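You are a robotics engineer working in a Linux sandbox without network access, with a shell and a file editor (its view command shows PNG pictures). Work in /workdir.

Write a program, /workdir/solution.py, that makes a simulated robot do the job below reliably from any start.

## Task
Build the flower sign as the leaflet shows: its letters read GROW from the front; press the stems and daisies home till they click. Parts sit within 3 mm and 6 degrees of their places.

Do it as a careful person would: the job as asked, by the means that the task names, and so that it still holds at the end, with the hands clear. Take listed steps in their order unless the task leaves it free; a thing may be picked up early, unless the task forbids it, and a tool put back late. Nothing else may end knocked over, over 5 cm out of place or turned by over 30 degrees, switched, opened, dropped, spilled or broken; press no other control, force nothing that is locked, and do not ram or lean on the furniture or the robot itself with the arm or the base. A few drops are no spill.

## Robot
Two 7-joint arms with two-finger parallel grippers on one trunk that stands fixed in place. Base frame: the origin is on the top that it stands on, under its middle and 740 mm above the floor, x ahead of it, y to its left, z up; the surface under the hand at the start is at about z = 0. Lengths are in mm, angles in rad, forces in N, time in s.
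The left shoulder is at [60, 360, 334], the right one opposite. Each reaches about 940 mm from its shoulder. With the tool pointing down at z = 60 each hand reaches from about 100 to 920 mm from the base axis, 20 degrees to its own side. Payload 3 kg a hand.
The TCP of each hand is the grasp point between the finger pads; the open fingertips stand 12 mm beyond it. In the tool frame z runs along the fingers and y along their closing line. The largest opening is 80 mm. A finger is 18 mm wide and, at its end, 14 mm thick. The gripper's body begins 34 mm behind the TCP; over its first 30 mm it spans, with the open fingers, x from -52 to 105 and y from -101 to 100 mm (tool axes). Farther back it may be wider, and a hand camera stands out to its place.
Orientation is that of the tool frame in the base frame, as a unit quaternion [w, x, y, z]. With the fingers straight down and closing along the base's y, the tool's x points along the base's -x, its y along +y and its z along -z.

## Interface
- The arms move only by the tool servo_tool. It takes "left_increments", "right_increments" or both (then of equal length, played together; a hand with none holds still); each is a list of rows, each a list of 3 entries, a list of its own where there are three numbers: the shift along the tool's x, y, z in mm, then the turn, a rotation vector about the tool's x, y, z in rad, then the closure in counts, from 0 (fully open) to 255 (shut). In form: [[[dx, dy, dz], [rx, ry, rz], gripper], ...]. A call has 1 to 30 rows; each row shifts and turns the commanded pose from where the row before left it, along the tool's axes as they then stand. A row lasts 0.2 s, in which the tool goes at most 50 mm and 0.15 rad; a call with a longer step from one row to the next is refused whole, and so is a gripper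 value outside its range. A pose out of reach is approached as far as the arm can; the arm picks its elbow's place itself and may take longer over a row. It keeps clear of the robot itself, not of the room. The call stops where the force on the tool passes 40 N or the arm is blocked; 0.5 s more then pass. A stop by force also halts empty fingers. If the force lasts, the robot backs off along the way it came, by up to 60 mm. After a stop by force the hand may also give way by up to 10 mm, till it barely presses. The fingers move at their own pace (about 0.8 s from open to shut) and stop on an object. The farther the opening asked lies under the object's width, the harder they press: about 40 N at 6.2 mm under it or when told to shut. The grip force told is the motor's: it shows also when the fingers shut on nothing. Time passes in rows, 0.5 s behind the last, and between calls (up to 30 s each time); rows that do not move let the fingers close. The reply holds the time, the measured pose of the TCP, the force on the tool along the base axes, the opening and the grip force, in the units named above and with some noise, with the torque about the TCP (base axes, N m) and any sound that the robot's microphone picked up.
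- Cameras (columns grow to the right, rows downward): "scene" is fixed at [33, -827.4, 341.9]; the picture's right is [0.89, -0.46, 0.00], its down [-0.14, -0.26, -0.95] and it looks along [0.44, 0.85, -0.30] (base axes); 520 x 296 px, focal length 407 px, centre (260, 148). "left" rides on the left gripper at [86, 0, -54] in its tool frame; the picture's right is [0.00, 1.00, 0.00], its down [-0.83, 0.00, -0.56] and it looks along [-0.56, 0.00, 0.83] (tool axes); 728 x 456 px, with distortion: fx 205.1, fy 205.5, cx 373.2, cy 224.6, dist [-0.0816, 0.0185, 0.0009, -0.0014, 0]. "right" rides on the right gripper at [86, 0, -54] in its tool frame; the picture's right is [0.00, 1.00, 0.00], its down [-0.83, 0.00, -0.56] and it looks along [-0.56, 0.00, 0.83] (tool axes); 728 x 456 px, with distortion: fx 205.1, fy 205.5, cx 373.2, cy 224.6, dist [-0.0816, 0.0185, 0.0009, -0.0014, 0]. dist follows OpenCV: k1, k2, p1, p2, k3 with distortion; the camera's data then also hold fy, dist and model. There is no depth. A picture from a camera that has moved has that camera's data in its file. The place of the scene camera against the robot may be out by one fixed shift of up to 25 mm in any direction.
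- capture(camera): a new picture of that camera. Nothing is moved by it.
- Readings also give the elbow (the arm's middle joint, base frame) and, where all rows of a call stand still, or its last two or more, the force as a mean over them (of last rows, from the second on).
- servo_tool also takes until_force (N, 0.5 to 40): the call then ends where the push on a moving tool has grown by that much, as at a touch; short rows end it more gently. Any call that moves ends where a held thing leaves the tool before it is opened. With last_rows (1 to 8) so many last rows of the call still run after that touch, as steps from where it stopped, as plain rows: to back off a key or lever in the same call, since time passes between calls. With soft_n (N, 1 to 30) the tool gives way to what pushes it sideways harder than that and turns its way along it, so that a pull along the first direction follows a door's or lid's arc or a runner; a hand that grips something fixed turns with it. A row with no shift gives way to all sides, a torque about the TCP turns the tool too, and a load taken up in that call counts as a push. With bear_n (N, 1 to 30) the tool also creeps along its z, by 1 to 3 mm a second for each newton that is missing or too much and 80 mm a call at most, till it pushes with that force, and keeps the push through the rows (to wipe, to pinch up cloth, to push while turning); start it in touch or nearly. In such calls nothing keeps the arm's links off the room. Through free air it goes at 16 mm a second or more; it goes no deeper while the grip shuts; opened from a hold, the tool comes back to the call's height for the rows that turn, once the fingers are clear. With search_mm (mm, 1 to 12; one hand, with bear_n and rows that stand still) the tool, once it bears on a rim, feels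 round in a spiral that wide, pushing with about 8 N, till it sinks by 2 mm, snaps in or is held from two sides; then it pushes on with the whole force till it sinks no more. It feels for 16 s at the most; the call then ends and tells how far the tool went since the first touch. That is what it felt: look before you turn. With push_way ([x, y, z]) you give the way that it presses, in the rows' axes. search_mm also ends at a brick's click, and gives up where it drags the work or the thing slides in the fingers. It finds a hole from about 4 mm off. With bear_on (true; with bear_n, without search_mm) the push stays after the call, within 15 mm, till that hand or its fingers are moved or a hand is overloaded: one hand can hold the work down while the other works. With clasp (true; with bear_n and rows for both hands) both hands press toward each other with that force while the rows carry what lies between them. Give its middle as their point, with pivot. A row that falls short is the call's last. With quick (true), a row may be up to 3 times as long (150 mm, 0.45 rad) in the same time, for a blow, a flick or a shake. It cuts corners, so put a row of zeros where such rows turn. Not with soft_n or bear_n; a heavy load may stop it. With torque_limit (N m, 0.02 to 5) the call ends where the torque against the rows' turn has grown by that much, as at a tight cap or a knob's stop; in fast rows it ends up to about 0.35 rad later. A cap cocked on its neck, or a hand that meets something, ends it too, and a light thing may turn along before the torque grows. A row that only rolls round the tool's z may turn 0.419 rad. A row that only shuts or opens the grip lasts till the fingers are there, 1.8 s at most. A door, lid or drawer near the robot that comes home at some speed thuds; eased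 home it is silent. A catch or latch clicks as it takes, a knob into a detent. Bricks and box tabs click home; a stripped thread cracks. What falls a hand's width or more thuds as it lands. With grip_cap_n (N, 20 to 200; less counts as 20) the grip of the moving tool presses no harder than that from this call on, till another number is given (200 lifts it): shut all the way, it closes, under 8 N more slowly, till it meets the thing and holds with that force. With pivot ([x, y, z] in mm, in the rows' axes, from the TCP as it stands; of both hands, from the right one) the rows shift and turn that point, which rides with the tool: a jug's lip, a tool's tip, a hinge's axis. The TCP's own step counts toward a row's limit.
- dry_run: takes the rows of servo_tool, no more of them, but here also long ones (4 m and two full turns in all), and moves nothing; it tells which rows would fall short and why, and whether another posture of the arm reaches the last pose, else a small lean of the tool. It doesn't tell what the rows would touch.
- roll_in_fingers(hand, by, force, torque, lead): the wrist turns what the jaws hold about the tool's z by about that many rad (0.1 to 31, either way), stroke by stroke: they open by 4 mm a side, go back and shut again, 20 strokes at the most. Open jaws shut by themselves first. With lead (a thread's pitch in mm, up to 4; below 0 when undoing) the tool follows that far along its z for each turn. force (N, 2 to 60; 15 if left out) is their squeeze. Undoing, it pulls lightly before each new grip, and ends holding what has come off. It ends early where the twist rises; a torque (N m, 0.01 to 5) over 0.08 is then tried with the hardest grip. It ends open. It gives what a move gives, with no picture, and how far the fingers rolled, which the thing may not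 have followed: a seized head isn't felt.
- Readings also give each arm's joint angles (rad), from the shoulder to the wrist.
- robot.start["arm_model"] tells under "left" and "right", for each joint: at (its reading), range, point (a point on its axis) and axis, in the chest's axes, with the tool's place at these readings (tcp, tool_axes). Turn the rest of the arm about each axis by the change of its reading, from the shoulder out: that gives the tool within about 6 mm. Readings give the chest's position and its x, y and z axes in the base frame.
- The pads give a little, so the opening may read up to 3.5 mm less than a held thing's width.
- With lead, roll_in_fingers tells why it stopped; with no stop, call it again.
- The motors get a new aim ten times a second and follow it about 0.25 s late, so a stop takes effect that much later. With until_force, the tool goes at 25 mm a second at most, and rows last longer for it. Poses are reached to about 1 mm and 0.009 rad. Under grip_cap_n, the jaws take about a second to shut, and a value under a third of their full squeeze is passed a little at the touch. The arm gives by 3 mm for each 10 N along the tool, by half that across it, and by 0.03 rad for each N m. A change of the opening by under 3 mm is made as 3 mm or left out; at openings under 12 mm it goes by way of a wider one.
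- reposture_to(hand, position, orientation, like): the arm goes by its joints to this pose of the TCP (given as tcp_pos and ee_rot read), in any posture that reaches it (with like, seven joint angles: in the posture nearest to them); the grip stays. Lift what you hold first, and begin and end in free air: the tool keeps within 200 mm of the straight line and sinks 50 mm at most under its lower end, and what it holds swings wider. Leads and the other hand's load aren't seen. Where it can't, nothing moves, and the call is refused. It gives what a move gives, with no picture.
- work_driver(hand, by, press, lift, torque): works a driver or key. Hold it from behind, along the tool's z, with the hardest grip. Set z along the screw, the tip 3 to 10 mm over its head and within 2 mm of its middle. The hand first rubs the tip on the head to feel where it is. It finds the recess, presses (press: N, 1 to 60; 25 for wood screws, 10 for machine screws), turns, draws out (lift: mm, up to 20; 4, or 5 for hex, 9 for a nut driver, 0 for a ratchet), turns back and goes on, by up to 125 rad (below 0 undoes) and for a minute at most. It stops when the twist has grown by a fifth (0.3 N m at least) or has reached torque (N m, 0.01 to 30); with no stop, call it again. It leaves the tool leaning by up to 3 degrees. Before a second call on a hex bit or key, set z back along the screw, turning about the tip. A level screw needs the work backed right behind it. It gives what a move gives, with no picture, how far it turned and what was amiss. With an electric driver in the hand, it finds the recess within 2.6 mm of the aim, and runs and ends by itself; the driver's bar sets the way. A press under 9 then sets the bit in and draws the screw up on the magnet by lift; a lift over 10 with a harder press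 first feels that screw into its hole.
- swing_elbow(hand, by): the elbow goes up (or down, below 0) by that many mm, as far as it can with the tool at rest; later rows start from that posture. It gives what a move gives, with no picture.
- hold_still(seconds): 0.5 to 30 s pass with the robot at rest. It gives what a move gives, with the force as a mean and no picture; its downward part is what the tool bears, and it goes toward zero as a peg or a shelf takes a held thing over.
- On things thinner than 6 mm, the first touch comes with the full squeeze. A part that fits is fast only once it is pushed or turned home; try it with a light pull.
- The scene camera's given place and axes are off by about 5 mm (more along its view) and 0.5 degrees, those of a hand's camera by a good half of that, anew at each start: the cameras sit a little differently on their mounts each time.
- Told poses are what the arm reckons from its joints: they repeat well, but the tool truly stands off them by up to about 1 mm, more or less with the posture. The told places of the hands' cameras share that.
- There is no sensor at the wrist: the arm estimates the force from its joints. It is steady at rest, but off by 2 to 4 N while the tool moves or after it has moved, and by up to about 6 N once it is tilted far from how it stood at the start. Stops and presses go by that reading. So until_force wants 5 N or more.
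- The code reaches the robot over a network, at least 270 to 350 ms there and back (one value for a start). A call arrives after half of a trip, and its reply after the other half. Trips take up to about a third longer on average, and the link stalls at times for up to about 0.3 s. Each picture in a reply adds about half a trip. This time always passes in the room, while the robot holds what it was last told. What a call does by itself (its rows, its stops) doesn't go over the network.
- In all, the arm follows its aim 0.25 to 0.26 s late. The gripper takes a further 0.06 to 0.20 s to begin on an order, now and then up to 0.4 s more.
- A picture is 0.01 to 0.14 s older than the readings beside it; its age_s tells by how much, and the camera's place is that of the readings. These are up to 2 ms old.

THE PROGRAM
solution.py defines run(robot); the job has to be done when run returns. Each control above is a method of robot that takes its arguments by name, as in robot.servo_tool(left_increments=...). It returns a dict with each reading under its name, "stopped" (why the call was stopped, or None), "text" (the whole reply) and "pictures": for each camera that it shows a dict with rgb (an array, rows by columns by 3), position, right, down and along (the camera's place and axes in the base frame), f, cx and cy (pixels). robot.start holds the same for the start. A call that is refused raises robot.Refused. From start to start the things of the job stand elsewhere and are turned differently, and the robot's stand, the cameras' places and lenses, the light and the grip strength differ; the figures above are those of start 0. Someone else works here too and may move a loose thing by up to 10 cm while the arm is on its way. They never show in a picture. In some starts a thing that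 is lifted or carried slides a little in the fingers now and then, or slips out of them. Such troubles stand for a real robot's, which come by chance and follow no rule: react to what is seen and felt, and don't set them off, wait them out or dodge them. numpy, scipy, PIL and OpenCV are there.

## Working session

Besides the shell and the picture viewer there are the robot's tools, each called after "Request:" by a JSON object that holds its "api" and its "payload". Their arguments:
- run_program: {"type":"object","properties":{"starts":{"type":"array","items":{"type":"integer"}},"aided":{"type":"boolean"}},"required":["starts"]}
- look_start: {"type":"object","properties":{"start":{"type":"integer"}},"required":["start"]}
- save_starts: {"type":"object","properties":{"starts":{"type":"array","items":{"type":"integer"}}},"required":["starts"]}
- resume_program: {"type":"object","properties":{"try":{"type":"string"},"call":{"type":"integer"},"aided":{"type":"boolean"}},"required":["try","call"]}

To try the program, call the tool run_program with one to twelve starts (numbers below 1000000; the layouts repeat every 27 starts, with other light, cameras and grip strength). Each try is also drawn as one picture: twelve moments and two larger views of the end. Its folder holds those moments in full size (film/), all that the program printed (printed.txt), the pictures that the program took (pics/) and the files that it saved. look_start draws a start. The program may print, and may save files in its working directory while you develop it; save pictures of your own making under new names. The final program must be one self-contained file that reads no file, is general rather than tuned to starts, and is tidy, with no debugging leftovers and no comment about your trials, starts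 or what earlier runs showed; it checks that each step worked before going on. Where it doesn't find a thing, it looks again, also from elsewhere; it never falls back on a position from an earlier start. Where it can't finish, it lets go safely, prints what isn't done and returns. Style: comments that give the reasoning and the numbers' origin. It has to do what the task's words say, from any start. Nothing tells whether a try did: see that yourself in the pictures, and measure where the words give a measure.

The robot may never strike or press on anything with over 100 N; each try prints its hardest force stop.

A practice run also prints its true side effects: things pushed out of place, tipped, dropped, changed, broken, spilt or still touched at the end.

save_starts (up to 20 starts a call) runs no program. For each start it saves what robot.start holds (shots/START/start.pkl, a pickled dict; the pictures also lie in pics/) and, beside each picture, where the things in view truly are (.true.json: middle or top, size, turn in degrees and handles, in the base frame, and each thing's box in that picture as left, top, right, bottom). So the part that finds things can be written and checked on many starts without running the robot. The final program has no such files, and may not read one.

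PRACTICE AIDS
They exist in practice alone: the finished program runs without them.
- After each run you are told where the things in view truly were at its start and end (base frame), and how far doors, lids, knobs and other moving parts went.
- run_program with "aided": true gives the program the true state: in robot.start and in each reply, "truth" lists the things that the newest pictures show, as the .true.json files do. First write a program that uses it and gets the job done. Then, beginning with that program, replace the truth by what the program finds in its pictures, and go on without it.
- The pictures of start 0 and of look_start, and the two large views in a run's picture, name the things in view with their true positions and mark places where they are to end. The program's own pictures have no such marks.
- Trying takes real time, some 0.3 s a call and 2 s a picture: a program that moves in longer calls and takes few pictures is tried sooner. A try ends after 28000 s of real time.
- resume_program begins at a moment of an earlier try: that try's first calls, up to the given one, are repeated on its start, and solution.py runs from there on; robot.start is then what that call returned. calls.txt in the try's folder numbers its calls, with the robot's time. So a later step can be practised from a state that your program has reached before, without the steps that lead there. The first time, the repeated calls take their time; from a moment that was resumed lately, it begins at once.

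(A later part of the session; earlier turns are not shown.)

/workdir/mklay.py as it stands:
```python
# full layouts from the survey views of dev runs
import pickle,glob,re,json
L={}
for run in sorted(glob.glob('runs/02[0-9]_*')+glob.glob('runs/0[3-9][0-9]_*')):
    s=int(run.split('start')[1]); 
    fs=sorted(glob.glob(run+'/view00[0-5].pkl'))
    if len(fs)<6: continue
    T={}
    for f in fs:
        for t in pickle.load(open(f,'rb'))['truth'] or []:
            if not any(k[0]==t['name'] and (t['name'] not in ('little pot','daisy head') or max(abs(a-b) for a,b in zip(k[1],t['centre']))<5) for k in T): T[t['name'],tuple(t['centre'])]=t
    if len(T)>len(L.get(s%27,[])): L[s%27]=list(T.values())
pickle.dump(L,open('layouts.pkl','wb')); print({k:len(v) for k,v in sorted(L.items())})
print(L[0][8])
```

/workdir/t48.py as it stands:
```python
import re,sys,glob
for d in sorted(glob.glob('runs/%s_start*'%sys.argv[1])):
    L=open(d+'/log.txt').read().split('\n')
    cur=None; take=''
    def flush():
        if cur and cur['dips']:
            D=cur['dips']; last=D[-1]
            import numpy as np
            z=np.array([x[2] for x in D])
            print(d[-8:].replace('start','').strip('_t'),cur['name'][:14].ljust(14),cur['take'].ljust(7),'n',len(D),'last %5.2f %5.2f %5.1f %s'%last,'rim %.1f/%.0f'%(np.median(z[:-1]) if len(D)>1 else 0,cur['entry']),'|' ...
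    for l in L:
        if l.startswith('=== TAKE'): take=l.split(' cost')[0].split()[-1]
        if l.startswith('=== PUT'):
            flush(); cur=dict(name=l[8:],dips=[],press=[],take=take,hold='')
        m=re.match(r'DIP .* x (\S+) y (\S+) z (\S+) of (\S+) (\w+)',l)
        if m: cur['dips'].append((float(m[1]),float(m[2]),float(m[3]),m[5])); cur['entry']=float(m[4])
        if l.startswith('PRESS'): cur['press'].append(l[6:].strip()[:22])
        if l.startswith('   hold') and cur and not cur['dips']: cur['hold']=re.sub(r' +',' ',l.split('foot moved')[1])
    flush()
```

Request:
{"api": "run_program", "payload": {"starts": [118,119,124,129,134,115,122,123,111,127,131,130], "aided": true}}

```text
start 118: the program ran to its end; ended at 816 s after 404 calls; force stops 0; side effects: none; picture: runs/031_start118/film.png
truly, at the start (base frame, mm): sign plinth middle [208.0, 68.0, 14.0], turned -96.0 degrees; gee letter middle [449.0, 365.0, 53.0], turned 96.0 degrees; ar letter middle [380.0, 359.0, 53.0], turned -84.0 degrees; oh letter middle [370.0, 453.0, 53.0], turned -84.0 degrees; double-u letter middle [440.0, 457.0, 53.0], turned -84.0 degrees; little pot middle [323.0, -35.0, 14.0], turned 74.0 degrees; little pot middle [165.0, -261.0, 14.0], turned 88.0 degrees; long stem middle [372.0, -335.0, 75.0], turned -87.0 degrees; daisy head middle [321.0, -142.0, 9.0], turned 0.0 degrees; daisy head middle [248.0, -237.0, 9.0], turned -20.0 degrees; leaflet middle [512.0, 16.0, 133.0], turned -95.0 degrees; letter holder middle [410.0, 410.0, 11.0], turned -84.0 degrees; pencil middle [600.0, -500.0, 4.0], turned -50.0 degrees; flower holder middle [329.0, -297.0, 14.0], turned -87.0 degrees
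truly, at the end (base frame, mm): sign plinth middle [208.0, 68.0, 14.0], turned -96.0 degrees; gee letter middle [221.0, 177.0, 60.0], turned -96.0 degrees; ar letter middle [213.0, 108.0, 60.0], turned -97.0 degrees; oh letter middle [205.0, 41.0, 60.0], turned -96.0 degrees; double-u letter middle [196.0, -34.0, 60.0], turned -96.0 degrees; little pot middle [189.0, -106.0, 42.0], turned -105.0 degrees; little pot middle [228.0, 242.0, 42.0], turned 38.0 degrees; long stem middle [228.0, 242.0, 80.0], turned -145.0 degrees; daisy head middle [228.0, 242.0, 146.0], turned 66.0 degrees; short stem middle [189.0, -106.0, 62.0], turned -86.0 degrees; daisy head middle [189.0, -105.0, 111.0], turned -51.0 degrees
The sign is built.

start 119: the program ran to its end; ended at 755 s after 344 calls; force stops 0; side effects: none; picture: runs/031_start119/film.png
truly, at the start (base frame, mm): sign plinth middle [240.0, 70.0, 14.0], turned -90.0 degrees; gee letter middle [359.0, 402.0, 53.0], turned 103.0 degrees; ar letter middle [291.0, 388.0, 53.0], turned -77.0 degrees; oh letter middle [270.0, 481.0, 53.0], turned -77.0 degrees; double-u letter middle [339.0, 493.0, 53.0], turned -77.0 degrees; little pot middle [123.0, 70.0, 14.0], turned -89.0 degrees; little pot middle [495.0, -369.0, 14.0], turned 55.0 degrees; long stem middle [234.0, -295.0, 75.0], turned -99.0 degrees; daisy head middle [421.0, -187.0, 9.0], turned 146.0 degrees; daisy head middle [327.0, -22.0, 9.0], turned 170.0 degrees; leaflet middle [520.0, 119.0, 133.0], turned -90.0 degrees; letter holder middle [314.0, 443.0, 11.0], turned -77.0 degrees; flower holder middle [202.0, -249.0, 14.0], turned -99.0 degrees
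truly, at the end (base frame, mm): sign plinth middle [240.0, 70.0, 14.0], turned -90.0 degrees; gee letter middle [392.0, 79.0, 9.0], turned 90.0 degrees; ar letter middle [240.0, 110.0, 60.0], turned -90.0 degrees; oh letter middle [240.0, 41.0, 60.0], turned 90.0 degrees; double-u letter middle [240.0, -33.0, 60.0], turned -90.0 degrees; little pot middle [123.0, 70.0, 14.0], turned -89.0 degrees; little pot middle [495.0, -369.0, 14.0], turned 55.0 degrees; long stem middle [234.0, -295.0, 75.0], turned -99.0 degrees; daisy head middle [421.0, -187.0, 9.0], turned 146.0 degrees; daisy head middle [327.0, -22.0, 9.0], turned 170.0 degrees
Setback: the G slipped out of the fingers
Setback: the O slipped out of the fingers
Setback: the left arm cannot put the G down as it holds it
Setback: there is no place where the G can be set down
Setback: there is no place where the G can be set down
Setback: there is no place where the G can be set down
Setback: there is no place where the G can be set down
Setback: there is no place where the G can be set down
Setback: there is no place where the G can be set down
Setback: there is no place where the G can be set down
Setback: there is no place where the G can be set down
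Setback: there is no place where the G can be set down
Giving up: there were too many setbacks
Not in place: G, long stem, short stem, pot for the long stem, pot for the short stem, white daisy, purple daisy

start 124: the program ran to its end; ended at 825 s after 434 calls; force stops 0; side effects: none; picture: runs/031_start124/film.png
truly, at the start (base frame, mm): sign plinth middle [257.0, 55.0, 14.0], turned -92.0 degrees; gee letter middle [440.0, 384.0, 53.0], turned 115.0 degrees; ar letter middle [376.0, 355.0, 53.0], turned -65.0 degrees; oh letter middle [335.0, 441.0, 53.0], turned -65.0 degrees; double-u letter middle [400.0, 468.0, 53.0], turned -65.0 degrees; little pot middle [355.0, 2.0, 14.0], turned -142.0 degrees; little pot middle [490.0, -235.0, 14.0], turned 132.0 degrees; long stem middle [322.0, -298.0, 75.0], turned -95.0 degrees; daisy head middle [150.0, -13.0, 9.0], turned -156.0 degrees; daisy head middle [251.0, -362.0, 9.0], turned 144.0 degrees; leaflet middle [537.0, 69.0, 133.0], turned -85.0 degrees; letter holder middle [387.0, 413.0, 11.0], turned -65.0 degrees; flower holder middle [285.0, -255.0, 14.0], turned -95.0 degrees; masking tape middle [600.0, 640.0, 13.0], turned -90.0 degrees
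truly, at the end (base frame, mm): sign plinth middle [257.0, 55.0, 14.0], turned -92.0 degrees; gee letter middle [260.0, 164.0, 60.0], turned -92.0 degrees; ar letter middle [258.0, 95.0, 60.0], turned -92.0 degrees; oh letter middle [256.0, 26.0, 60.0], turned 89.0 degrees; double-u letter middle [254.0, -48.0, 60.0], turned 88.0 degrees; little pot middle [252.0, -119.0, 42.0], turned 160.0 degrees; little pot middle [262.0, 230.0, 42.0], turned -74.0 degrees; long stem middle [262.0, 230.0, 80.0], turned -155.0 degrees; daisy head middle [262.0, 230.0, 146.0], turned -172.0 degrees; short stem middle [252.0, -120.0, 62.0], turned -91.0 degrees; daisy head middle [252.0, -120.0, 111.0], turned 143.0 degrees
The sign is built.

start 129: the program ran to its end; ended at 753 s after 404 calls; force stops 0; side effects: none; picture: runs/031_start129/film.png
truly, at the start (base frame, mm): sign plinth middle [467.0, -21.0, 14.0], turned -88.0 degrees; gee letter middle [392.0, -376.0, 53.0], turned -64.0 degrees; ar letter middle [455.0, -346.0, 53.0], turned 116.0 degrees; oh letter middle [497.0, -431.0, 53.0], turned 116.0 degrees; double-u letter middle [433.0, -460.0, 53.0], turned 116.0 degrees; little pot middle [484.0, 269.0, 14.0], turned -101.0 degrees; little pot middle [609.0, 310.0, 14.0], turned -87.0 degrees; long stem middle [292.0, 374.0, 75.0], turned 102.0 degrees; daisy head middle [464.0, 422.0, 9.0], turned -91.0 degrees; short stem middle [308.0, 295.0, 57.0], turned 102.0 degrees; daisy head middle [225.0, 282.0, 9.0], turned -167.0 degrees; letter holder middle [445.0, -405.0, 11.0], turned 116.0 degrees; flower holder middle [339.0, 343.0, 14.0], turned 102.0 degrees; leaflet middle [241.0, -8.0, 133.0], turned 104.0 degrees
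truly, at the end (base frame, mm): sign plinth middle [467.0, -21.0, 14.0], turned -88.0 degrees; gee letter middle [462.0, 88.0, 60.0], turned -88.0 degrees; ar letter middle [465.0, 19.0, 60.0], turned -88.0 degrees; oh letter middle [468.0, -50.0, 60.0], turned 93.0 degrees; double-u letter middle [472.0, -123.0, 60.0], turned 92.0 degrees; little pot middle [474.0, -196.0, 42.0], turned -4.0 degrees; little pot middle [459.0, 153.0, 42.0], turned 143.0 degrees; long stem middle [459.0, 154.0, 80.0], turned 101.0 degrees; daisy head middle [459.0, 154.0, 146.0], turned -169.0 degrees; short stem middle [475.0, -196.0, 62.0], turned -13.0 degrees; daisy head middle [475.0, -196.0, 111.0], turned 120.0 degrees
Setback: the white daisy did not click
The sign is built.

start 134: the program ran to its end; ended at 846 s after 412 calls; force stops 0; side effects: none; picture: runs/031_start134/film.png
truly, at the start (base frame, mm): sign plinth middle [258.0, 147.0, 14.0], turned -84.0 degrees; gee letter middle [450.0, 486.0, 53.0], turned 114.0 degrees; ar letter middle [386.0, 459.0, 53.0], turned -66.0 degrees; oh letter middle [347.0, 545.0, 53.0], turned -66.0 degrees; double-u letter middle [412.0, 571.0, 53.0], turned -66.0 degrees; little pot middle [124.0, -67.0, 14.0], turned 9.0 degrees; little pot middle [384.0, 163.0, 14.0], turned -83.0 degrees; daisy head middle [135.0, 78.0, 9.0], turned 42.0 degrees; short stem middle [277.0, -172.0, 57.0], turned -83.0 degrees; daisy head middle [381.0, -21.0, 9.0], turned 61.0 degrees; leaflet middle [555.0, 148.0, 133.0], turned -87.0 degrees; letter holder middle [398.0, 517.0, 11.0], turned -66.0 degrees
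truly, at the end (base frame, mm): sign plinth middle [258.0, 147.0, 14.0], turned -84.0 degrees; gee letter middle [248.0, 256.0, 60.0], turned -84.0 degrees; ar letter middle [254.0, 187.0, 60.0], turned -84.0 degrees; oh letter middle [261.0, 118.0, 60.0], turned 96.0 degrees; double-u letter middle [268.0, 44.0, 60.0], turned -84.0 degrees; little pot middle [240.0, 321.0, 42.0], turned 60.0 degrees; little pot middle [276.0, -27.0, 42.0], turned 88.0 degrees; long stem middle [241.0, 321.0, 80.0], turned -174.0 degrees; daisy head middle [241.0, 321.0, 146.0], turned 23.0 degrees; short stem middle [276.0, -27.0, 62.0], turned -64.0 degrees; daisy head middle [276.0, -27.0, 111.0], turned 60.0 degrees
The sign is built.

start 115: the program ran to its end; ended at 2020 s after 806 calls; force stops 0; side effects: none; picture: runs/031_start115/film.png
truly, at the start (base frame, mm): sign plinth middle [294.0, 155.0, 14.0], turned 73.0 degrees; gee letter middle [302.0, 469.0, 53.0], turned 111.0 degrees; ar letter middle [236.0, 446.0, 53.0], turned -69.0 degrees; oh letter middle [202.0, 534.0, 53.0], turned -69.0 degrees; double-u letter middle [269.0, 556.0, 53.0], turned -69.0 degrees; little pot middle [77.0, -128.0, 14.0], turned 160.0 degrees; little pot middle [8.0, 102.0, 14.0], turned -90.0 degrees; daisy head middle [143.0, -257.0, 9.0], turned -49.0 degrees; daisy head middle [442.0, -181.0, 9.0], turned -14.0 degrees; leaflet middle [538.0, 170.0, 133.0], turned -85.0 degrees; letter holder middle [251.0, 503.0, 11.0], turned -69.0 degrees; masking tape middle [600.0, 740.0, 13.0], turned -90.0 degrees
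truly, at the end (base frame, mm): sign plinth middle [294.0, 155.0, 14.0], turned 73.0 degrees; gee letter middle [302.0, 469.0, 53.0], turned 111.0 degrees; ar letter middle [236.0, 446.0, 53.0], turned -69.0 degrees; oh letter middle [202.0, 534.0, 53.0], turned -69.0 degrees; double-u letter middle [678.0, 428.0, 9.0], turned -98.0 degrees; little pot middle [77.0, -128.0, 14.0], turned 160.0 degrees; little pot middle [8.0, 102.0, 14.0], turned -90.0 degrees; daisy head middle [143.0, -257.0, 9.0], turned -49.0 degrees; daisy head middle [442.0, -181.0, 9.0], turned -14.0 degrees
Setback: the W slipped out of the fingers
Setback: the left hand ended 10 mm from its aim (stopped in row 2 (left hand): the force on the tool changed by as much as was asked; the commanded pose now lies on the row's line, as far along as the tool got)
Setback: the left hand ended 9 mm from its aim (stopped in row 2 (left hand): the force on the tool changed by as much as was asked; the commanded pose now lies on the row's line, as far along as the tool got)
Setback: the W slipped out of the fingers
Setback: no way was found to bring the G and the R and the O and the W into place
Setback: the W was not found
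Setback: no way was found to bring the G and the R and the O and the W into place
Setback: the W was not found
Setback: no way was found to bring the G and the R and the O and the W into place
Setback: no way was found to bring the G and the R and the O and the W into place
Setback: the W was not found
Setback: the W was not found
Setback: no way was found to bring the G and the R and the O and the W into place
Setback: the W does not show at its place
Setback: the W was not found
Setback: no way was found to bring the G and the R and the O and the W into place
Setback: no way was found to bring the G and the R and the O and the W into place
Setback: no way was found to bring the G and the R and the O and the W into place
Giving up: there were too many setbacks
Not in place: G, R, O, W, long stem, short stem, pot for the long stem, pot for the short stem, white daisy, purple daisy

start 122: the program ran to its end; ended at 879 s after 351 calls; force stops 0; side effects: none; picture: runs/031_start122/film.png
truly, at the start (base frame, mm): sign plinth middle [214.0, 137.0, 14.0], turned -179.0 degrees; gee letter middle [392.0, 288.0, 53.0], turned 91.0 degrees; ar letter middle [322.0, 288.0, 53.0], turned -89.0 degrees; oh letter middle [320.0, 382.0, 53.0], turned -89.0 degrees; double-u letter middle [390.0, 381.0, 53.0], turned -89.0 degrees; little pot middle [261.0, -290.0, 14.0], turned -24.0 degrees; little pot middle [277.0, -435.0, 14.0], turned 109.0 degrees; long stem middle [432.0, -421.0, 75.0], turned -102.0 degrees; daisy head middle [230.0, 4.0, 9.0], turned -98.0 degrees; daisy head middle [377.0, -237.0, 9.0], turned 37.0 degrees; leaflet middle [561.0, -18.0, 133.0], turned -91.0 degrees; letter holder middle [356.0, 336.0, 11.0],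 turned -89.0 degrees; masking tape middle [600.0, 540.0, 13.0], turned -90.0 degrees
truly, at the end (base frame, mm): sign plinth middle [214.0, 137.0, 14.0], turned -179.0 degrees; gee letter middle [323.0, 138.0, 60.0], turned -180.0 degrees; ar letter middle [254.0, 137.0, 60.0], turned -179.0 degrees; oh letter middle [184.0, 137.0, 60.0], turned 0.0 degrees; double-u letter middle [111.0, 136.0, 60.0], turned 1.0 degrees; little pot middle [261.0, -290.0, 14.0], turned -24.0 degrees; little pot middle [277.0, -435.0, 14.0], turned 109.0 degrees; daisy head middle [230.0, 4.0, 9.0], turned -98.0 degrees; short stem middle [39.0, 135.0, 62.0], turned 87.0 degrees; daisy head middle [377.0, -237.0, 9.0], turned 37.0 degrees
Setback: no way was found to bring the pot for the long stem and the pot for the short stem into place
Setback: no way was found to bring the pot for the long stem and the pot for the short stem into place
Setback: no way was found to bring the pot for the long stem and the pot for the short stem into place
Setback: no way was found to bring the pot for the long stem and the pot for the short stem into place
Setback: no way was found to bring the pot for the long stem and the pot for the short stem into place
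Setback: no way was found to bring the pot for the long stem and the pot for the short stem into place
Setback: no way was found to bring the pot for the long stem and the pot for the short stem into place
Setback: no way was found to bring the pot for the long stem and the pot for the short stem into place
Setback: no way was found to bring the pot for the long stem and the pot for the short stem into place
Setback: no way was found to bring the pot for the long stem and the pot for the short stem into place
Setback: no way was found to bring the pot for the long stem and the pot for the short stem into place
Setback: no way was found to bring the pot for the long stem and the pot for the short stem into place
Setback: no way was found to bring the pot for the long stem and the pot for the short stem into place
Setback: no way was found to bring the pot for the long stem and the pot for the short stem into place
Giving up: there were too many setbacks
Not in place: pot for the long stem, pot for the short stem, white daisy, purple daisy

start 123: the program ran to its end; ended at 955 s after 460 calls; force stops 0; side effects: none; picture: runs/031_start123/film.png
truly, at the start (base frame, mm): sign plinth middle [275.0, 258.0, 14.0], turned -92.0 degrees; gee letter middle [288.0, 611.0, 53.0], turned 115.0 degrees; ar letter middle [223.0, 583.0, 53.0], turned -65.0 degrees; oh letter middle [184.0, 669.0, 53.0], turned -65.0 degrees; double-u letter middle [249.0, 695.0, 53.0], turned -65.0 degrees; long stem middle [377.0, -139.0, 75.0], turned -117.0 degrees; daisy head middle [305.0, -136.0, 18.0], turned 94.0 degrees; short stem middle [413.0, -68.0, 57.0], turned -117.0 degrees; daisy head middle [472.0, -32.0, 9.0], turned -154.0 degrees; leaflet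 middle [476.0, 320.0, 133.0], turned -95.0 degrees; letter holder middle [235.0, 641.0, 11.0], turned -65.0 degrees; flower holder middle [359.0, -85.0, 14.0], turned -117.0 degrees
truly, at the end (base frame, mm): sign plinth middle [276.0, 258.0, 14.0], turned -92.0 degrees; gee letter middle [279.0, 367.0, 60.0], turned -91.0 degrees; ar letter middle [278.0, 298.0, 60.0], turned -92.0 degrees; oh letter middle [275.0, 228.0, 60.0], turned 88.0 degrees; double-u letter middle [273.0, 155.0, 60.0], turned 88.0 degrees; little pot middle [281.0, 433.0, 42.0], turned -110.0 degrees; little pot middle [271.0, 83.0, 42.0], turned -15.0 degrees; long stem middle [282.0, 433.0, 80.0], turned 174.0 degrees; daisy head middle [282.0, 433.0, 146.0], turned 45.0 degrees; short stem middle [271.0, 83.0, 62.0], turned -97.0 degrees; daisy head middle [271.0, 83.0, 111.0], turned -101.0 degrees
The sign is built.

start 111: the program ran to its end; ended at 1252 s after 656 calls; force stops 0; side effects: none; picture: runs/031_start111/film.png
truly, at the start (base frame, mm): sign plinth middle [209.0, 137.0, 14.0], turned -96.0 degrees; gee letter middle [323.0, 439.0, 53.0], turned 96.0 degrees; ar letter middle [253.0, 433.0, 53.0], turned -84.0 degrees; oh letter middle [243.0, 527.0, 53.0], turned -84.0 degrees; double-u letter middle [313.0, 532.0, 53.0], turned -84.0 degrees; little pot middle [161.0, -139.0, 14.0], turned -3.0 degrees; little pot middle [425.0, -258.0, 14.0], turned 0.0 degrees; long stem middle [360.0, -205.0, 75.0], turned -90.0 degrees; daisy head middle [369.0, -35.0, 9.0], turned 63.0 degrees; short stem middle [360.0, -125.0, 57.0], turned -90.0 degrees; daisy head middle [445.0, -128.0, 9.0], turned -135.0 degrees; leaflet middle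 [552.0, 293.0, 133.0], turned -93.0 degrees; letter holder middle [283.0, 484.0, 11.0], turned -84.0 degrees; flower holder middle [320.0, -165.0, 14.0], turned -90.0 degrees; masking tape middle [600.0, 740.0, 13.0], turned -90.0 degrees
truly, at the end (base frame, mm): sign plinth middle [209.0, 137.0, 14.0], turned -96.0 degrees; gee letter middle [221.0, 246.0, 60.0], turned -96.0 degrees; ar letter middle [214.0, 177.0, 60.0], turned -96.0 degrees; oh letter middle [206.0, 108.0, 60.0], turned 84.0 degrees; double-u letter middle [199.0, 35.0, 60.0], turned 84.0 degrees; little pot middle [161.0, -139.0, 14.0], turned -3.0 degrees; little pot middle [425.0, -258.0, 14.0], turned 0.0 degrees; long stem middle [436.0, -174.0, 4.0], turned 3.0 degrees; daisy head middle [369.0, -35.0, 9.0], turned 63.0 degrees; short stem middle [359.0, -125.0, 57.0], turned -90.0 degrees; daisy head middle [445.0, -128.0, 9.0], turned -135.0 degrees
Setback: the long stem did not go in
Setback: the long stem did not go in
Setback: the right hand ended 3 mm from its aim (stopped in row 3 (right hand): the force on the tool changed by as much as was asked; the commanded pose now lies on the row's line, as far along as the tool got)
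Setback: the long stem did not go all the way down
Setback: the long stem did not go all the way down
Setback: the right hand ended 1 mm from its aim (stopped in row 3 (right hand): the force on the tool changed by as much as was asked; the commanded pose now lies on the row's line, as far along as the tool got)
Setback: the right hand ended 1 mm from its aim (stopped in row 3 (right hand): the force on the tool changed by as much as was asked; the commanded pose now lies on the row's line, as far along as the tool got)
Setback: the long stem did not go all the way down
Setback: the long stem did not go all the way down
Setback: the long stem did not go all the way down
Setback: the right hand ended 3 mm from its aim (with no stop)
Setback: the right hand ended 3 mm from its aim (stopped in row 1 (right hand): the force on the tool changed by as much as was asked; the commanded pose now lies on the row's line, as far along as the tool got)
Setback: the right hand ended 4 mm from its aim (stopped in row 1 (right hand): the force on the tool changed by as much as was asked; the commanded pose now lies on the row's line, as far along as the tool got)
Setback: the right hand ended 4 mm from its aim (stopped in row 1 (right hand): the force on the tool changed by as much as was asked; the commanded pose now lies on the row's line, as far along as the tool got)
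Giving up: there were too many setbacks
Not in place: long stem, short stem, pot for the long stem, pot for the short stem, white daisy, purple daisy

start 127: the program ran to its end; ended at 897 s after 444 calls; force stops 0; side effects: none; picture: runs/031_start127/film.png
truly, at the start (base frame, mm): sign plinth middle [258.0, 111.0, 14.0], turned -93.0 degrees; gee letter middle [339.0, 399.0, 53.0], turned 59.0 degrees; ar letter middle [280.0, 437.0, 53.0], turned -121.0 degrees; oh letter middle [329.0, 518.0, 53.0], turned -121.0 degrees; double-u letter middle [387.0, 479.0, 53.0], turned -121.0 degrees; little pot middle [506.0, -274.0, 14.0], turned -77.0 degrees; little pot middle [124.0, -10.0, 14.0], turned -105.0 degrees; long stem middle [323.0, -263.0, 75.0], turned -81.0 degrees; daisy head middle [137.0, -135.0, 9.0], turned 121.0 degrees; short stem middle [311.0, -183.0, 57.0], turned -81.0 degrees; daisy head middle [362.0, -63.0, 9.0], turned -160.0 degrees; letter holder middle [335.0, 460.0, 11.0], turned -121.0 degrees; leaflet middle [555.0, 139.0, 133.0], turned -92.0 degrees; masking tape middle [600.0, 690.0, 13.0], turned -90.0 degrees
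truly, at the end (base frame, mm): sign plinth middle [258.0, 111.0, 14.0], turned -93.0 degrees; gee letter middle [264.0, 220.0, 60.0], turned -93.0 degrees; ar letter middle [260.0, 151.0, 60.0], turned -93.0 degrees; oh letter middle [255.0, 82.0, 60.0], turned 87.0 degrees; double-u letter middle [252.0, 8.0, 60.0], turned 87.0 degrees; little pot middle [268.0, 286.0, 42.0], turned 154.0 degrees; little pot middle [248.0, -64.0, 42.0], turned -155.0 degrees; long stem middle [268.0, 286.0, 80.0], turned -155.0 degrees; daisy head middle [268.0, 286.0, 146.0], turned 6.0 degrees; short stem middle [247.0, -64.0, 62.0], turned -76.0 degrees; daisy head middle [247.0, -64.0, 111.0], turned -165.0 degrees
The sign is built.

start 131: the program ran to its end; ended at 835 s after 419 calls; force stops 0; side effects: none; picture: runs/031_start131/film.png
truly, at the start (base frame, mm): sign plinth middle [156.0, 12.0, 14.0], turned -88.0 degrees; gee letter middle [345.0, 291.0, 53.0], turned 79.0 degrees; ar letter middle [276.0, 306.0, 53.0], turned -101.0 degrees; oh letter middle [295.0, 399.0, 53.0], turned -101.0 degrees; double-u letter middle [363.0, 382.0, 53.0], turned -101.0 degrees; little pot middle [39.0, -175.0, 14.0], turned 91.0 degrees; little pot middle [253.0, 31.0, 14.0], turned 20.0 degrees; long stem middle [276.0, -387.0, 75.0], turned -100.0 degrees; daisy head middle [284.0, -133.0, 9.0], turned -159.0 degrees; daisy head middle [383.0, -412.0, 9.0], turned 134.0 degrees; leaflet middle [509.0, -29.0, 133.0], turned -93.0 degrees; masking tape middle [550.0, 590.0, 13.0], turned -90.0 degrees; letter holder middle [320.0, 346.0, 11.0], turned -101.0 degrees
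truly, at the end (base frame, mm): sign plinth middle [156.0, 12.0, 14.0], turned -88.0 degrees; gee letter middle [153.0, 121.0, 60.0], turned -88.0 degrees; ar letter middle [155.0, 52.0, 60.0], turned -88.0 degrees; oh letter middle [157.0, -17.0, 60.0], turned 91.0 degrees; double-u letter middle [159.0, -91.0, 60.0], turned 92.0 degrees; little pot middle [151.0, 186.0, 42.0], turned 45.0 degrees; little pot middle [161.0, -163.0, 42.0], turned -36.0 degrees; long stem middle [151.0, 187.0, 80.0], turned -131.0 degrees; daisy head middle [151.0, 187.0, 146.0], turned -107.0 degrees; short stem middle [161.0, -163.0, 62.0], turned -99.0 degrees; daisy head middle [161.0, -163.0, 111.0], turned 154.0 degrees
The sign is built.

start 130: the program ran to its end; ended at 827 s after 420 calls; force stops 0; side effects: none; picture: runs/031_start130/film.png
truly, at the start (base frame, mm): sign plinth middle [301.0, -258.0, 14.0], turned 90.0 degrees; gee letter middle [212.0, 49.0, 53.0], turned 87.0 degrees; ar letter middle [142.0, 54.0, 53.0], turned -93.0 degrees; oh letter middle [147.0, 149.0, 53.0], turned -93.0 degrees; double-u letter middle [217.0, 142.0, 53.0], turned -93.0 degrees; little pot middle [423.0, -530.0, 14.0], turned 140.0 degrees; long stem middle [358.0, -649.0, 75.0], turned -81.0 degrees; daisy head middle [159.0, -214.0, 9.0], turned 143.0 degrees; short stem middle [345.0, -570.0, 57.0], turned -81.0 degrees; daisy head middle [321.0, -679.0, 17.0], turned 94.0 degrees; leaflet middle [522.0, -175.0, 133.0], turned -82.0 degrees; flower holder middle [312.0, -616.0, 14.0], turned -81.0 degrees
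truly, at the end (base frame, mm): sign plinth middle [302.0, -258.0, 14.0], turned 90.0 degrees; gee letter middle [302.0, -367.0, 60.0], turned 90.0 degrees; ar letter middle [302.0, -299.0, 60.0], turned 90.0 degrees; oh letter middle [302.0, -229.0, 60.0], turned -90.0 degrees; double-u letter middle [301.0, -155.0, 60.0], turned 90.0 degrees; little pot middle [301.0, -83.0, 42.0], turned 161.0 degrees; little pot middle [302.0, -434.0, 42.0], turned 91.0 degrees; long stem middle [302.0, -433.0, 80.0], turned -1.0 degrees; daisy head middle [302.0, -433.0, 146.0], turned -170.0 degrees; daisy head middle [301.0, -83.0, 111.0], turned -162.0 degrees
Setback: the pot for the short stem slipped out of the fingers
The sign is built.
```

```bash
cd /workdir; python3 t48.py 031 | cut -c1-260; python3 mklay.py | head -1
```

```text
111 G ('spot', 'pl r-12    n 1 last  0.28  0.28   3.5 free rim 0.0/11 | 10 z 0.7 |  [-0.2 0.1 -0.2] pitch -0.2 err [1. 0.5 1.2] tilt 0.2/0 dyaw 0.2
111 G seat         r0@     n 1 last  0.53 -0.16   3.2 free rim 0.0/11 | 10 z 1.0 |  [-0.3 0.1 -0.4] pitch 0.1 err [0.6 0.4 0.7] tilt 0.4/1 dyaw -0.1
111 O seat         l24     n 1 last -0.84 -0.01   3.3 free rim 0.0/11 | 10 z 0.3 |  [-0. -0. -0.3] pitch 0.1 err [0.1 0.7 0.6] tilt 0.3/0 dyaw 179.9
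111 W seat         l12     n 1 last  0.16  0.43   3.1 free rim 0.0/11 | 10 z 0.9 |  [-0.1 -0. -0.2] pitch -0.2 err [0.1 0.7 0.7] tilt 0.3/0 dyaw -179.9
111 R ('spot', 'le l55     n 1 last  0.03 -0.10   3.7 free rim 0.0/11 | 10 z 0.4 |  [0.1 0. 0. ] pitch -0.0 err [-0.2 -0.5 -0. ] tilt 0.4/0 dyaw 0.1
111 R seat         r24     n 1 last  0.18  0.04   4.2 free rim 0.0/11 | 10 z 0.7 |  [-0.1 -0.1 -0.3] pitch -0.1 err [0.5 0.1 0.7] tilt 0.4/1 dyaw 0.1
111 long stem seat r0      n 32 last -0.07  0.91  16.7 stop rim 16.9/15 |  |  [ 0.8 -0.7 0. ] pitch 0.4 err [ 1.3 0.1 15.4] tilt 0.2/1
111 long stem seat r0      n 32 last  4.00 -0.85  16.7 stop rim 16.9/15 |  |  [ 1.5 -1. -0. ] pitch 0.8 err [ 0.8 -0.5 15.7] tilt 0.3/0
111 long stem ('sp r0      n 1 last  0.11 -0.69  15.5 stop rim 0.0/15 | 10 z 15.5 20 z 14.5 |  [ 0.2 -0.5 0. ] pitch 0.3 err [ 0.5 0.5 15.7] tilt 0.6/1
111 long stem ('sp r0      n 1 last  0.62 -0.43  14.7 stop rim 0.0/15 | 10 z 14.7 20 z 12.4 |  [-0.3 -0.3 0. ] pitch 0.1 err [ 0.5 -0.5 14.2] tilt 0.4/1
111 long stem ('sp r0      n 1 last -0.24 -0.32  13.1 free rim 0.0/15 | 10 z 13.1 20 z 13.0 |  [ 0.2 -0.2 0. ] pitch 0.2 err [-0.2 -0.2 12.6] tilt 0.4/1
111 long stem ('sp r0      n 1 last  0.63  0.57  12.6 stop rim 0.0/15 | 10 z 12.6 20 z 12.7 |  [ 0.5 -0.4 0. ] pitch 0.3 err [-0.5 0.2 12.4] tilt 0.2/0
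111 long stem ('sp r0      n 1 last  0.42  0.92  13.9 stop rim 0.0/15 | 10 z 13.8 20 z 12.7 |  [ 0.8 -0.3 0. ] pitch 0.4 err [-0. -1. 13.1] tilt 0.3/0
111 long stem ('sp r0      n 1 last  0.10 -0.42  26.4 stop rim 0.0/15 |  |  [0.1 0.1 0. ] pitch 0.1 err [-0.1 -0.6 8.6] tilt 0.3/3
118 G seat         r-12    n 1 last -0.07 -0.21   3.2 free rim 0.0/11 | 10 z 0.4 |  [-0.2 0.2 -0.3] pitch -0.2 err [-0.3 1. 0.5] tilt 0.3/1 dyaw 0.3
118 R seat         r0      n 1 last  0.11  0.71   3.5 free rim 0.0/11 | 10 z 0.3 |  [-0.1 -0. -0.1] pitch -0.1 err [0. 1. 0.4] tilt 0.2/1 dyaw 0.4
118 O seat         l0      n 1 last -0.55 -0.27   4.2 free rim 0.0/11 | 10 z 0.6 |  [ 0.1 0.1 -0.2] pitch -0.0 err [ 0.2 -1. 0.7] tilt 0.2/1 dyaw -179.8
118 W seat         l0      n 3 last  0.69 -0.67   4.1 free rim 10.8/11 | 10 z 0.5 |  [ 0.6 0. -0.3] pitch 0.7 err [-0.3 -0.4 1.1] tilt 0.4/0 dyaw 0.3
118 long stem seat r15     n 1 last  0.99 -0.48   7.0 free rim 0.0/15 | 22 z 0.2 snap |  [ 0.2 -0.1 0.1] pitch 0.2 err [ 0.1 -0.3 0.4] tilt 0.2/0
118 short stem sea l0      n 1 last -0.50  0.08   7.2 free rim 0.0/15 | 22 z 0.3 snap |  [-0.9 -0. -0.1] pitch 0.4 err [-0.9 -0.7 0.8] tilt 0.1/0
118 pot for the lo l60     n 1 last -1.34 -0.42 105.2 free rim 0.0/118 | 10 z 0.1 |  [ 0.3 -0. 0.6] pitch 0.0 err [0.8 0.3 0.1] tilt 0.2/1
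118 pot for the sh l38     n 1 last -0.30  0.21  70.8 free rim 0.0/83 | 10 z 0.2 |  [ 0. -0. 0.2] pitch 0.3 err [-0.7 -0.5 -0.1] tilt 0.3/1
118 white daisy se r0      n 1 last  0.05  0.39   6.4 free rim 0.0/8 | 22 z -1.0 snap |  [-0.1 0. -0. ] pitch -0.0 err [-0.8 0.1 0.3] tilt 0.1/0
118 purple daisy s l0      n 1 last -0.07 -0.16   5.9 free rim 0.0/8 | 22 z -1.5 snap |  [ 0.2 -0. 0.1] pitch 0.2 err [-1.2 0.3 0.2] tilt 0.4/1
119 R seat         r0      n 1 last -0.05  0.30   3.4 free rim 0.0/11 | 10 z 0.7 |  [-0.3 -0.2 -0.1] pitch -0.2 err [-0.3 0.3 0.7] tilt 0.2/1 dyaw -0.3
119 O seat         l-24    n 1 last  0.40  0.46   4.6 free rim 0.0/11 | 10 z 0.2 |  [-0.4 -0.1 -0. ] pitch -0.2 err [ 0.6 -1.4 0.4] tilt 0.3/0 dyaw -0.0
119 W seat         l0      n 3 last  0.92  0.21   3.1 free rim 10.4/11 | 10 z 0.6 |  [ 0.4 0. -0.2] pitch 0.5 err [ 0.9 -0. 1.5] tilt 0.2/0 dyaw 0.0
122 W seat         r0@     n 1 last -0.26  0.15   3.6 free rim 0.0/11 | 10 z 1.0 |  [-0.8 -0. -0.2] pitch -0.2 err [0.4 0.3 1.2] tilt 0.3/0 dyaw 179.6
122 O seat         r0      n 3 last -1.38  0.11   3.9 free rim 10.8/11 | 10 z 0.7 |  [ 0.2 -0.1 -0. ] pitch 0.0 err [ 0.8 -0.2 0.4] tilt 0.1/2 dyaw 179.9
122 R seat         r0      n 1 last  0.27  0.65   2.6 free rim 0.0/11 | 10 z 0.4 |  [-0.3 -0.1 -0.2] pitch -0.2 err [ 0.1 -0.5 0.2] tilt 0.3/1 dyaw -0.3
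122 G seat         r0      n 1 last -0.09  0.08   4.1 free rim 0.0/11 | 10 z 0.8 |  [ 0.3 -0.2 -0.1] pitch -0.1 err [0.1 0.5 0.5] tilt 0.2/0 dyaw -0.0
122 short stem sea r0      n 4 last -0.52  0.64   7.3 free rim 14.4/15 | 22 z -0.1 snap |  [ 0.6 0. -0. ] pitch 0.5 err [-1.4 -1.3 0.1] tilt 0.3/1
122 long stem seat r0      n 1 last  0.27  0.24   7.9 free rim 0.0/15 | 22 z 0.2 snap |  [ 0.1 -0.2 -0. ] pitch 0.3 err [-0.2 0.2 0.3] tilt 0.1/1
123 R seat         l12     n 1 last  0.73 -0.15   3.9 free rim 0.0/11 | 10 z 0.8 |  [-0.2 -0. -0.2] pitch -0.2 err [-0.1 -0.1 0.3] tilt 0.1/0 dyaw 0.5
123 G seat         l55     n 3 last -2.09  0.60   3.5 free rim 10.9/11 | 10 z 0.6 |  [0.1 0. 0.1] pitch 0.0 err [0. 0.5 0.8] tilt 0.1/1 dyaw 0.3
123 O seat         l24     n 1 last -0.13  0.08   3.2 free rim 0.0/11 | 10 z 1.2 |  [-0.2 -0.1 -0.3] pitch 0.1 err [ 0.1 -0. 0.6] tilt 0.1/1 dyaw -179.7
123 W seat         l24     n 1 last -0.48 -0.28   4.2 free rim 0.0/11 | 10 z 0.8 |  [ 0.4 0. -0. ] pitch 0.3 err [ 0.4 -0.2 1.2] tilt 0.3/0 dyaw -179.6
123 long stem seat r-15    n 1 last -0.01 -0.39   6.9 free rim 0.0/15 | 22 z 1.6 34 z -7.2 snap |  [-1.2 0. 0.2] pitch -0.1 err [-0.5 0. 0.8] tilt 0.1/0
123 short stem sea r0      n 1 last -0.19 -0.04   7.7 free rim 0.0/15 | 22 z 0.3 snap |  [-0.8 -0.1 -0. ] pitch -0.1 err [-0.5 0.5 0.1] tilt 0.2/1
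123 pot for the lo l45     n 1 last -0.38 -0.21 103.4 free rim 0.0/118 | 10 z 0.4 |  [ 0.4 -0. 0.4] pitch -0.1 err [-0.3 0.3 0.1] tilt 0.5/0
123 pot for the sh r52     n 1 last -0.49 -0.30  71.0 free rim 0.0/83 | 10 z 0.1 |  [-0. -0. -0.1] pitch -0.0 err [-0.1 -0.7 0.1] tilt 0.4/1
123 white daisy se l52     n 5 last  0.19  0.48   7.0 stop rim 7.3/8 | 22 z -2.5 snap |  [-0.2 -0. -0.1] pitch -0.1 err [ 0.4 -0.4 1. ] tilt 0.1/4
123 purple daisy s r0      n 1 last -0.11  0.30   6.0 free rim 0.0/8 | 22 z -1.2 snap |  [ 0.1 -0. 0. ] pitch -0.0 err [-0.7 -0.8 0.2] tilt 0.2/1
124 G seat         l12     n 1 last  0.26  0.10   2.7 free rim 0.0/11 | 10 z 0.8 |  [-0.2 -0.1 -0.2] pitch -0.2 err [0.2 1. 1.3] tilt 0.2/0 dyaw 0.3
124 R seat         r0      n 1 last -0.05  0.06   3.7 free rim 0.0/11 | 10 z 0.4 |  [-0.1 -0.1 -0. ] pitch -0.1 err [ 0.1 -0.5 0.1] tilt 0.1/1 dyaw 0.2
124 W seat         l0      n 1 last  0.10  0.12   3.9 free rim 0.0/11 | 10 z 1.2 |  [-0. 0. -0.1] pitch 0.2 err [0.2 1.4 1.3] tilt 0.3/0 dyaw 179.8
124 O seat         l0      n 1 last  0.14  0.03   3.3 free rim 0.0/11 | 10 z 0.7 |  [ 0.3 -0.1 0.1] pitch 0.1 err [-0.4 1.4 0.6] tilt 0.2/2 dyaw -179.9
124 long stem seat r15     n 1 last -0.51 -0.15   7.3 free rim 0.0/15 | 22 z -0.0 snap |  [-1. 0. -0.2] pitch -0.3 err [ 1.2 -0.9 0.1] tilt 0.4/0
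124 short stem sea l0      n 1 last -0.12 -0.15   7.0 free rim 0.0/15 | 22 z -0.1 snap |  [ 0.5 0. -0. ] pitch 0.5 err [ 0.9 -0.8 0.1] tilt 0.0/1
124 pot for the lo r45     n 1 last -0.26 -0.33 104.4 free rim 0.0/118 | 10 z 0.2 |  [ 0.5 -0.1 0.5] pitch -0.1 err [ 0.9 -0.1 -0.4] tilt 0.1/0
124 pot for the sh l38     n 1 last  0.07  0.69  70.7 free rim 0.0/83 | 10 z 0.9 |  [1.1 0. 1. ] pitch 0.0 err [0.4 0.2 0.6] tilt 0.1/0
124 white daisy se r0      n 1 last  0.40  0.52   6.2 free rim 0.0/8 | 22 z -1.4 snap |  [ 0.2 -0.1 0. ] pitch 0.0 err [-0.8 -0.6 0.7] tilt 0.5/0
124 purple daisy s l-15    n 10 last  3.43  2.42   6.0 stop rim 7.8/8 | 22 z -1.5 snap |  [ 0.1 -0. -0. ] pitch 0.0 err [0.2 1.2 0.2] tilt 0.4/0
127 G seat         r0      n 2 last -0.25  0.24   3.2 free rim 10.2/11 | 10 z 0.6 |  [-0. -0. -0.3] pitch -0.2 err [-0.2 0.7 1.5] tilt 0.3/0 dyaw -0.0
127 R seat         r-35    n 1 last  0.45 -0.09   3.2 free rim 0.0/11 | 10 z 0.5 |  [ 0.1 0.1 -0.7] pitch 0.4 err [ 0. -0.1 -0. ] tilt 0.2/0 dyaw -0.4
127 O seat         l12     n 1 last  0.55  0.08   3.3 free rim 0.0/11 | 10 z 0.9 |  [ 0. -0.1 -0.2] pitch 0.0 err [0.4 0.4 1. ] tilt 0.4/1 dyaw 179.8
127 W seat         l0      n 2 last  0.60 -0.54   3.2 free rim 11.0/11 | 10 z 0.5 |  [ 0. -0. -0.1] pitch -0.0 err [0.4 1. 1. ] tilt 0.2/0 dyaw 179.7
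127 long stem seat r15     n 1 last -0.13  0.56   6.2 free rim 0.0/15 | 22 z -0.3 snap |  [ 0.6 -0.1 0.2] pitch 0.4 err [ 0.4 -0.2 -0.2] tilt 0.2/1
127 short stem sea l0      n 1 last -0.07 -0.45   7.6 free rim 0.0/15 | 22 z 0.2 snap |  [ 0.2 -0.1 -0. ] pitch 0.5 err [ 0.5 -0.8 -0.1] tilt 0.0/1
127 pot for the lo l45     n 1 last -0.16 -0.41 104.3 free rim 0.0/118 | 10 z 0.4 |  [-0.2 0. -0. ] pitch 0.0 err [1.3 0.6 0.3] tilt 0.1/1
127 pot for the sh l52     n 1 last -0.20  0.10  70.0 free rim 0.0/83 | 10 z 0.3 |  [-0.1 0. 0. ] pitch -0.0 err [-0.3 -0.1 0.7] tilt 0.3/1
127 white daisy se r0      n 3 last  0.87  0.74   7.0 stop rim 8.1/8 | 22 z -0.5 snap |  [0.1 0.1 0. ] pitch -0.1 err [-0.8 -0.6 1.2] tilt 0.3/1
127 purple daisy s l0      n 1 last -0.52  0.19   6.0 free rim 0.0/8 | 22 z -1.4 snap |  [ 0.1 -0.1 0. ] pitch 0.1 err [-0.6 1.2 0.3] tilt 0.2/1
129 W seat         r0      n 1 last -0.24 -0.45   3.3 free rim 0.0/11 | 10 z 0.8 |  [ 0.4 0. -0.3] pitch 0.7 err [-0.1 0.1 1. ] tilt 0.2/0 dyaw 0.3
129 G seat         r0      n 1 last  0.22 -0.21   3.1 free rim 0.0/11 | 10 z 0.8 |  [-0.1 -0. -0.1] pitch -0.1 err [-0.6 0.1 0.5] tilt 0.1/0 dyaw 0.2
129 O seat         r0      n 1 last -0.09  0.35   3.0 free rim 0.0/11 | 10 z 0.5 |  [-0.3 0. -0.2] pitch -0.1 err [-0. 0.8 0.7] tilt 0.2/1 dyaw -179.9
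129 R seat         r0      n 1 last -0.28  0.47   3.3 free rim 0.0/11 | 10 z 0.4 |  [ 0.2 -0.1 -0.2] pitch -0.1 err [-0.4 -0.8 0.2] tilt 0.3/1 dyaw 0.4
129 short stem sea r0      n 1 last -0.34  0.05   7.5 free rim 0.0/15 | 22 z -0.0 snap |  [ 1.3 -0.1 -0. ] pitch 1.0 err [-0.1 1.3 -0.2] tilt 0.5/1
129 long stem seat r0      n 1 last -0.42  0.14   7.3 free rim 0.0/15 | 22 z 0.0 snap |  [ 0.1 -0.1 -0.1] pitch 0.3 err [-0.1 1. -0.1] tilt 0.1/1
129 pot for the sh r45     n 1 last -0.06  0.21  68.8 free rim 0.0/83 | 10 z 0.3 |  [-0.3 0. 0. ] pitch 0.2 err [ 0.1 -0.4 -0.2] tilt 0.2/1
129 pot for the lo l45     n 1 last  0.63  0.31 103.4 free rim 0.0/118 | 10 z 0.2 |  [-0.1 0. 0. ] pitch 0.0 err [ 0.5 0.5 -0. ] tilt 0.1/1
129 purple daisy s r30     n 1 last  0.07  0.09   6.5 stop rim 0.0/8 | 22 z -1.2 snap |  [ 0. -0. 0.] pitch -0.1 err [0.7 0. 0.3] tilt 0.5/0
129 white daisy se l0      n 3 last -3.64 -0.20   4.4 free rim 8.1/8 | 22 z -0.1 34 z -4.4 |  [ 0.1 -0. 0. ] pitch 0.1 err [-1.2 -0.2 1.2] tilt 0.2/1
129 white daisy se l0      n 1 last -0.30 -0.25   5.4 stop rim 0.0/8 | 22 z -2.2 snap |  [ 0.1 -0. 0. ] pitch 0.1 err [ 0.3 -0. 0.4] tilt 0.0/0
130 G seat         l0      n 1 last -0.27 -0.43   3.1 free rim 0.0/11 | 10 z 0.6 |  [ 0.3 0. -0.2] pitch 0.2 err [-0.4 0.3 1. ] tilt 0.1/0 dyaw 0.3
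130 R seat         l-12    n 1 last -0.93 -0.08   3.2 free rim 0.0/11 | 10 z 0.3 |  [-0.2 -0. -0.1] pitch -0.2 err [-0.2 0. 0.9] tilt 0.3/0 dyaw 0.3
130 O seat         r24     n 2 last  0.91 -0.29   3.7 free rim 10.8/11 | 10 z 0.7 |  [ 0.2 -0.1 0.1] pitch 0.1 err [-1. 0. -0.] tilt 0.4/1 dyaw 179.8
130 W seat         r0      n 1 last  0.46  0.21   3.4 free rim 0.0/11 | 10 z 0.7 |  [-0.3 -0. -0.2] pitch -0.2 err [ 0. -0.6 1.1] tilt 0.3/0 dyaw -179.8
130 long stem seat r-30    n 1 last -0.31  0.35   8.2 free rim 0.0/15 | 22 z 0.7 snap |  [-0.5 -0.4 0.1] pitch -0.2 err [-0. -0.1 0.3] tilt 0.7/1
130 short stem sea r0      n 1 last -0.20 -0.60   8.0 free rim 0.0/15 | 22 z -0.0 snap |  [ 0.1 -0. -0. ] pitch 0.4 err [-0.1 -0.4 0.3] tilt 0.1/0
130 pot for the lo r45     n 1 last -0.23 -0.17 103.3 free rim 0.0/118 | 10 z 0.0 |  [-0.2 -0.1 -0.1] pitch -0.0 err [-0.1 -0.3 0.3] tilt 0.2/0
130 pot for the sh r45     n 1 last  0.05  0.28  68.4 free rim 0.0/83 | 10 z -0.1 |  [-0.2 -0. -0. ] pitch -0.0 err [-0.7 -0.4 -0.4] tilt 0.2/1
130 white daisy se l-15    n 1 last  0.69  0.39   6.1 free rim 0.0/8 | 22 z -1.2 snap |  [-0.2 -0.1 -0. ] pitch -0.0 err [-0.8 0.8 0.5] tilt 0.3/0
130 purple daisy s r0      n 1 last  0.07 -0.66   5.7 stop rim 0.0/8 | 22 z -2.5 snap |  [ 0.1 0.2 -0. ] pitch 0.4 err [-0.4 -1.9 0.3] tilt 0.7/2
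131 G seat         r0      n 2 last  1.83 -0.37   4.2 free rim 11.6/11 | 10 z 1.0 |  [0.5 0.2 0.1] pitch -0.0 err [0.6 1.6 1.7] tilt 0.4/2 dyaw -0.5
131 W seat         l0      n 1 last  0.35  0.24   3.3 free rim 0.0/11 | 10 z 1.6 |  [-0.9 0.1 5.4] pitch -0.8 err [0.1 0.5 1.6] tilt 1.0/0 dyaw -179.5
131 R seat         r0      n 1 last  0.01 -0.50   3.5 free rim 0.0/11 | 10 z 0.2 |  [-0.5 0.2 -0.2] pitch -0.4 err [0.8 0.4 0.7] tilt 0.0/1 dyaw -0.7
131 O seat         r12     n 1 last  0.29  0.40   3.0 free rim 0.0/11 | 10 z 0.8 |  [-0.5 0. -0.4] pitch -0.1 err [0.3 0.1 0.3] tilt 0.1/1 dyaw -0.3
131 long stem seat r-30    n 1 last -0.75  0.20   8.0 free rim 0.0/15 | 22 z 0.5 snap |  [-1.6 0.1 0.5] pitch -0.5 err [ 1.4 -0.3 0.9] tilt 0.3/1
131 short stem sea l0      n 1 last -0.27 -0.68   8.2 free rim 0.0/15 | 22 z 0.3 snap |  [-0.2 -0. -0. ] pitch 0.1 err [-0.5 -0.6 0.3] tilt 0.2/0
131 pot for the lo r45     n 1 last  0.17  0.10 106.1 free rim 0.0/118 | 10 z 0.5 |  [-0.1 -0. 0. ] pitch -0.0 err [1.5 0.2 1.1] tilt 0.6/3
131 pot for the sh l38     n 1 last -0.12  0.45  69.9 free rim 0.0/83 | 10 z -0.0 |  [-0.1 -0. 0. ] pitch -0.1 err [ 0.3 -0.8 0.4] tilt 0.4/0
131 white daisy se r0      n 1 last -0.01  0.15   6.4 stop rim 0.0/8 | 22 z -1.6 snap |  [-0.2 0. -0. ] pitch 0.0 err [-0.2 -0.5 0.6] tilt 0.0/0
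131 purple daisy s l-15    n 1 last  0.44 -0.76   6.0 free rim 0.0/8 | 22 z -1.5 snap |  [0.4 0. 0.1] pitch -0.0 err [-1.2 1.6 0.8] tilt 0.2/1
134 G seat         l0      n 1 last  0.33 -0.27   3.5 free rim 0.0/11 | 10 z 1.0 |  [-0. 0.1 -0.1] pitch 0.4 err [-0.2 -0.9 0.3] tilt 0.3/0 dyaw -0.2
134 R seat         l24     n 1 last -0.84 -0.06   4.2 free rim 0.0/11 | 10 z 1.3 |  [-0.4 -0. -0.4] pitch -0.2 err [ 0. -0.3 1. ] tilt 0.7/0 dyaw -0.4
134 O seat         l12     n 1 last  0.05 -0.44   3.4 free rim 0.0/11 | 10 z 0.7 |  [ 0.3 -0.1 -0.1] pitch 0.1 err [0.3 0.8 1.3] tilt 0.3/1 dyaw 179.5
134 W seat         l0      n 1 last -0.05 -0.41   3.1 free rim 0.0/11 | 10 z 0.1 |  [ 0.4 -0. -0.3] pitch 0.9 err [-0.2 1. 1. ] tilt 0.4/0 dyaw -0.0
134 long stem seat r30     n 1 last  0.58  0.59   8.0 free rim 0.0/15 | 22 z 0.1 snap |  [-0.6 -0.3 -0.3] pitch -0.2 err [ 0.5 -0.7 -0. ] tilt 0.1/0
134 short stem sea l0      n 1 last -0.41  0.67   7.4 free rim 0.0/15 | 22 z 0.1 snap |  [1. 0. 0.] pitch 0.5 err [ 0.2 -0.2 0.2] tilt 0.1/1
134 pot for the lo l45     n 1 last -0.35  0.32 103.9 free rim 0.0/118 | 10 z -0.3 |  [-0.1 -0. -0.1] pitch -0.0 err [0.7 0.7 0.1] tilt 0.3/1
134 pot for the sh l38     n 1 last -0.23 -0.28  70.0 free rim 0.0/83 | 10 z 0.3 |  [ 0. -0. 0.1] pitch 0.1 err [-0.7 -0.8 0.5] tilt 0.1/1
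134 white daisy se r0      n 1 last  0.03  0.07   6.0 free rim 0.0/8 | 22 z -1.3 snap |  [ 0. 0. -0.] pitch -0.1 err [ 1. -0.2 0.1] tilt 0.1/0
134 purple daisy s r0      n 1 last  0.25 -0.20   6.7 stop rim 0.0/8 | 22 z -1.4 snap |  [ 0.2 -0.1 0. ] pitch -0.1 err [ 0.3 -1.3 0.4] tilt 0.2/0
{0: 15, 1: 15, 2: 15, 3: 15, 4: 14, 5: 15, 6: 14, 7: 15, 8: 14, 9: 15, 10: 15, 11: 14, 12: 14, 13: 15, 14: 15, 15: 14, 16: 15, 17: 15, 18: 14, 19: 15, 20: 14, 21: 16, 22: 14, 23: 16, 24: 16, 25: 14, 26: 15}
```

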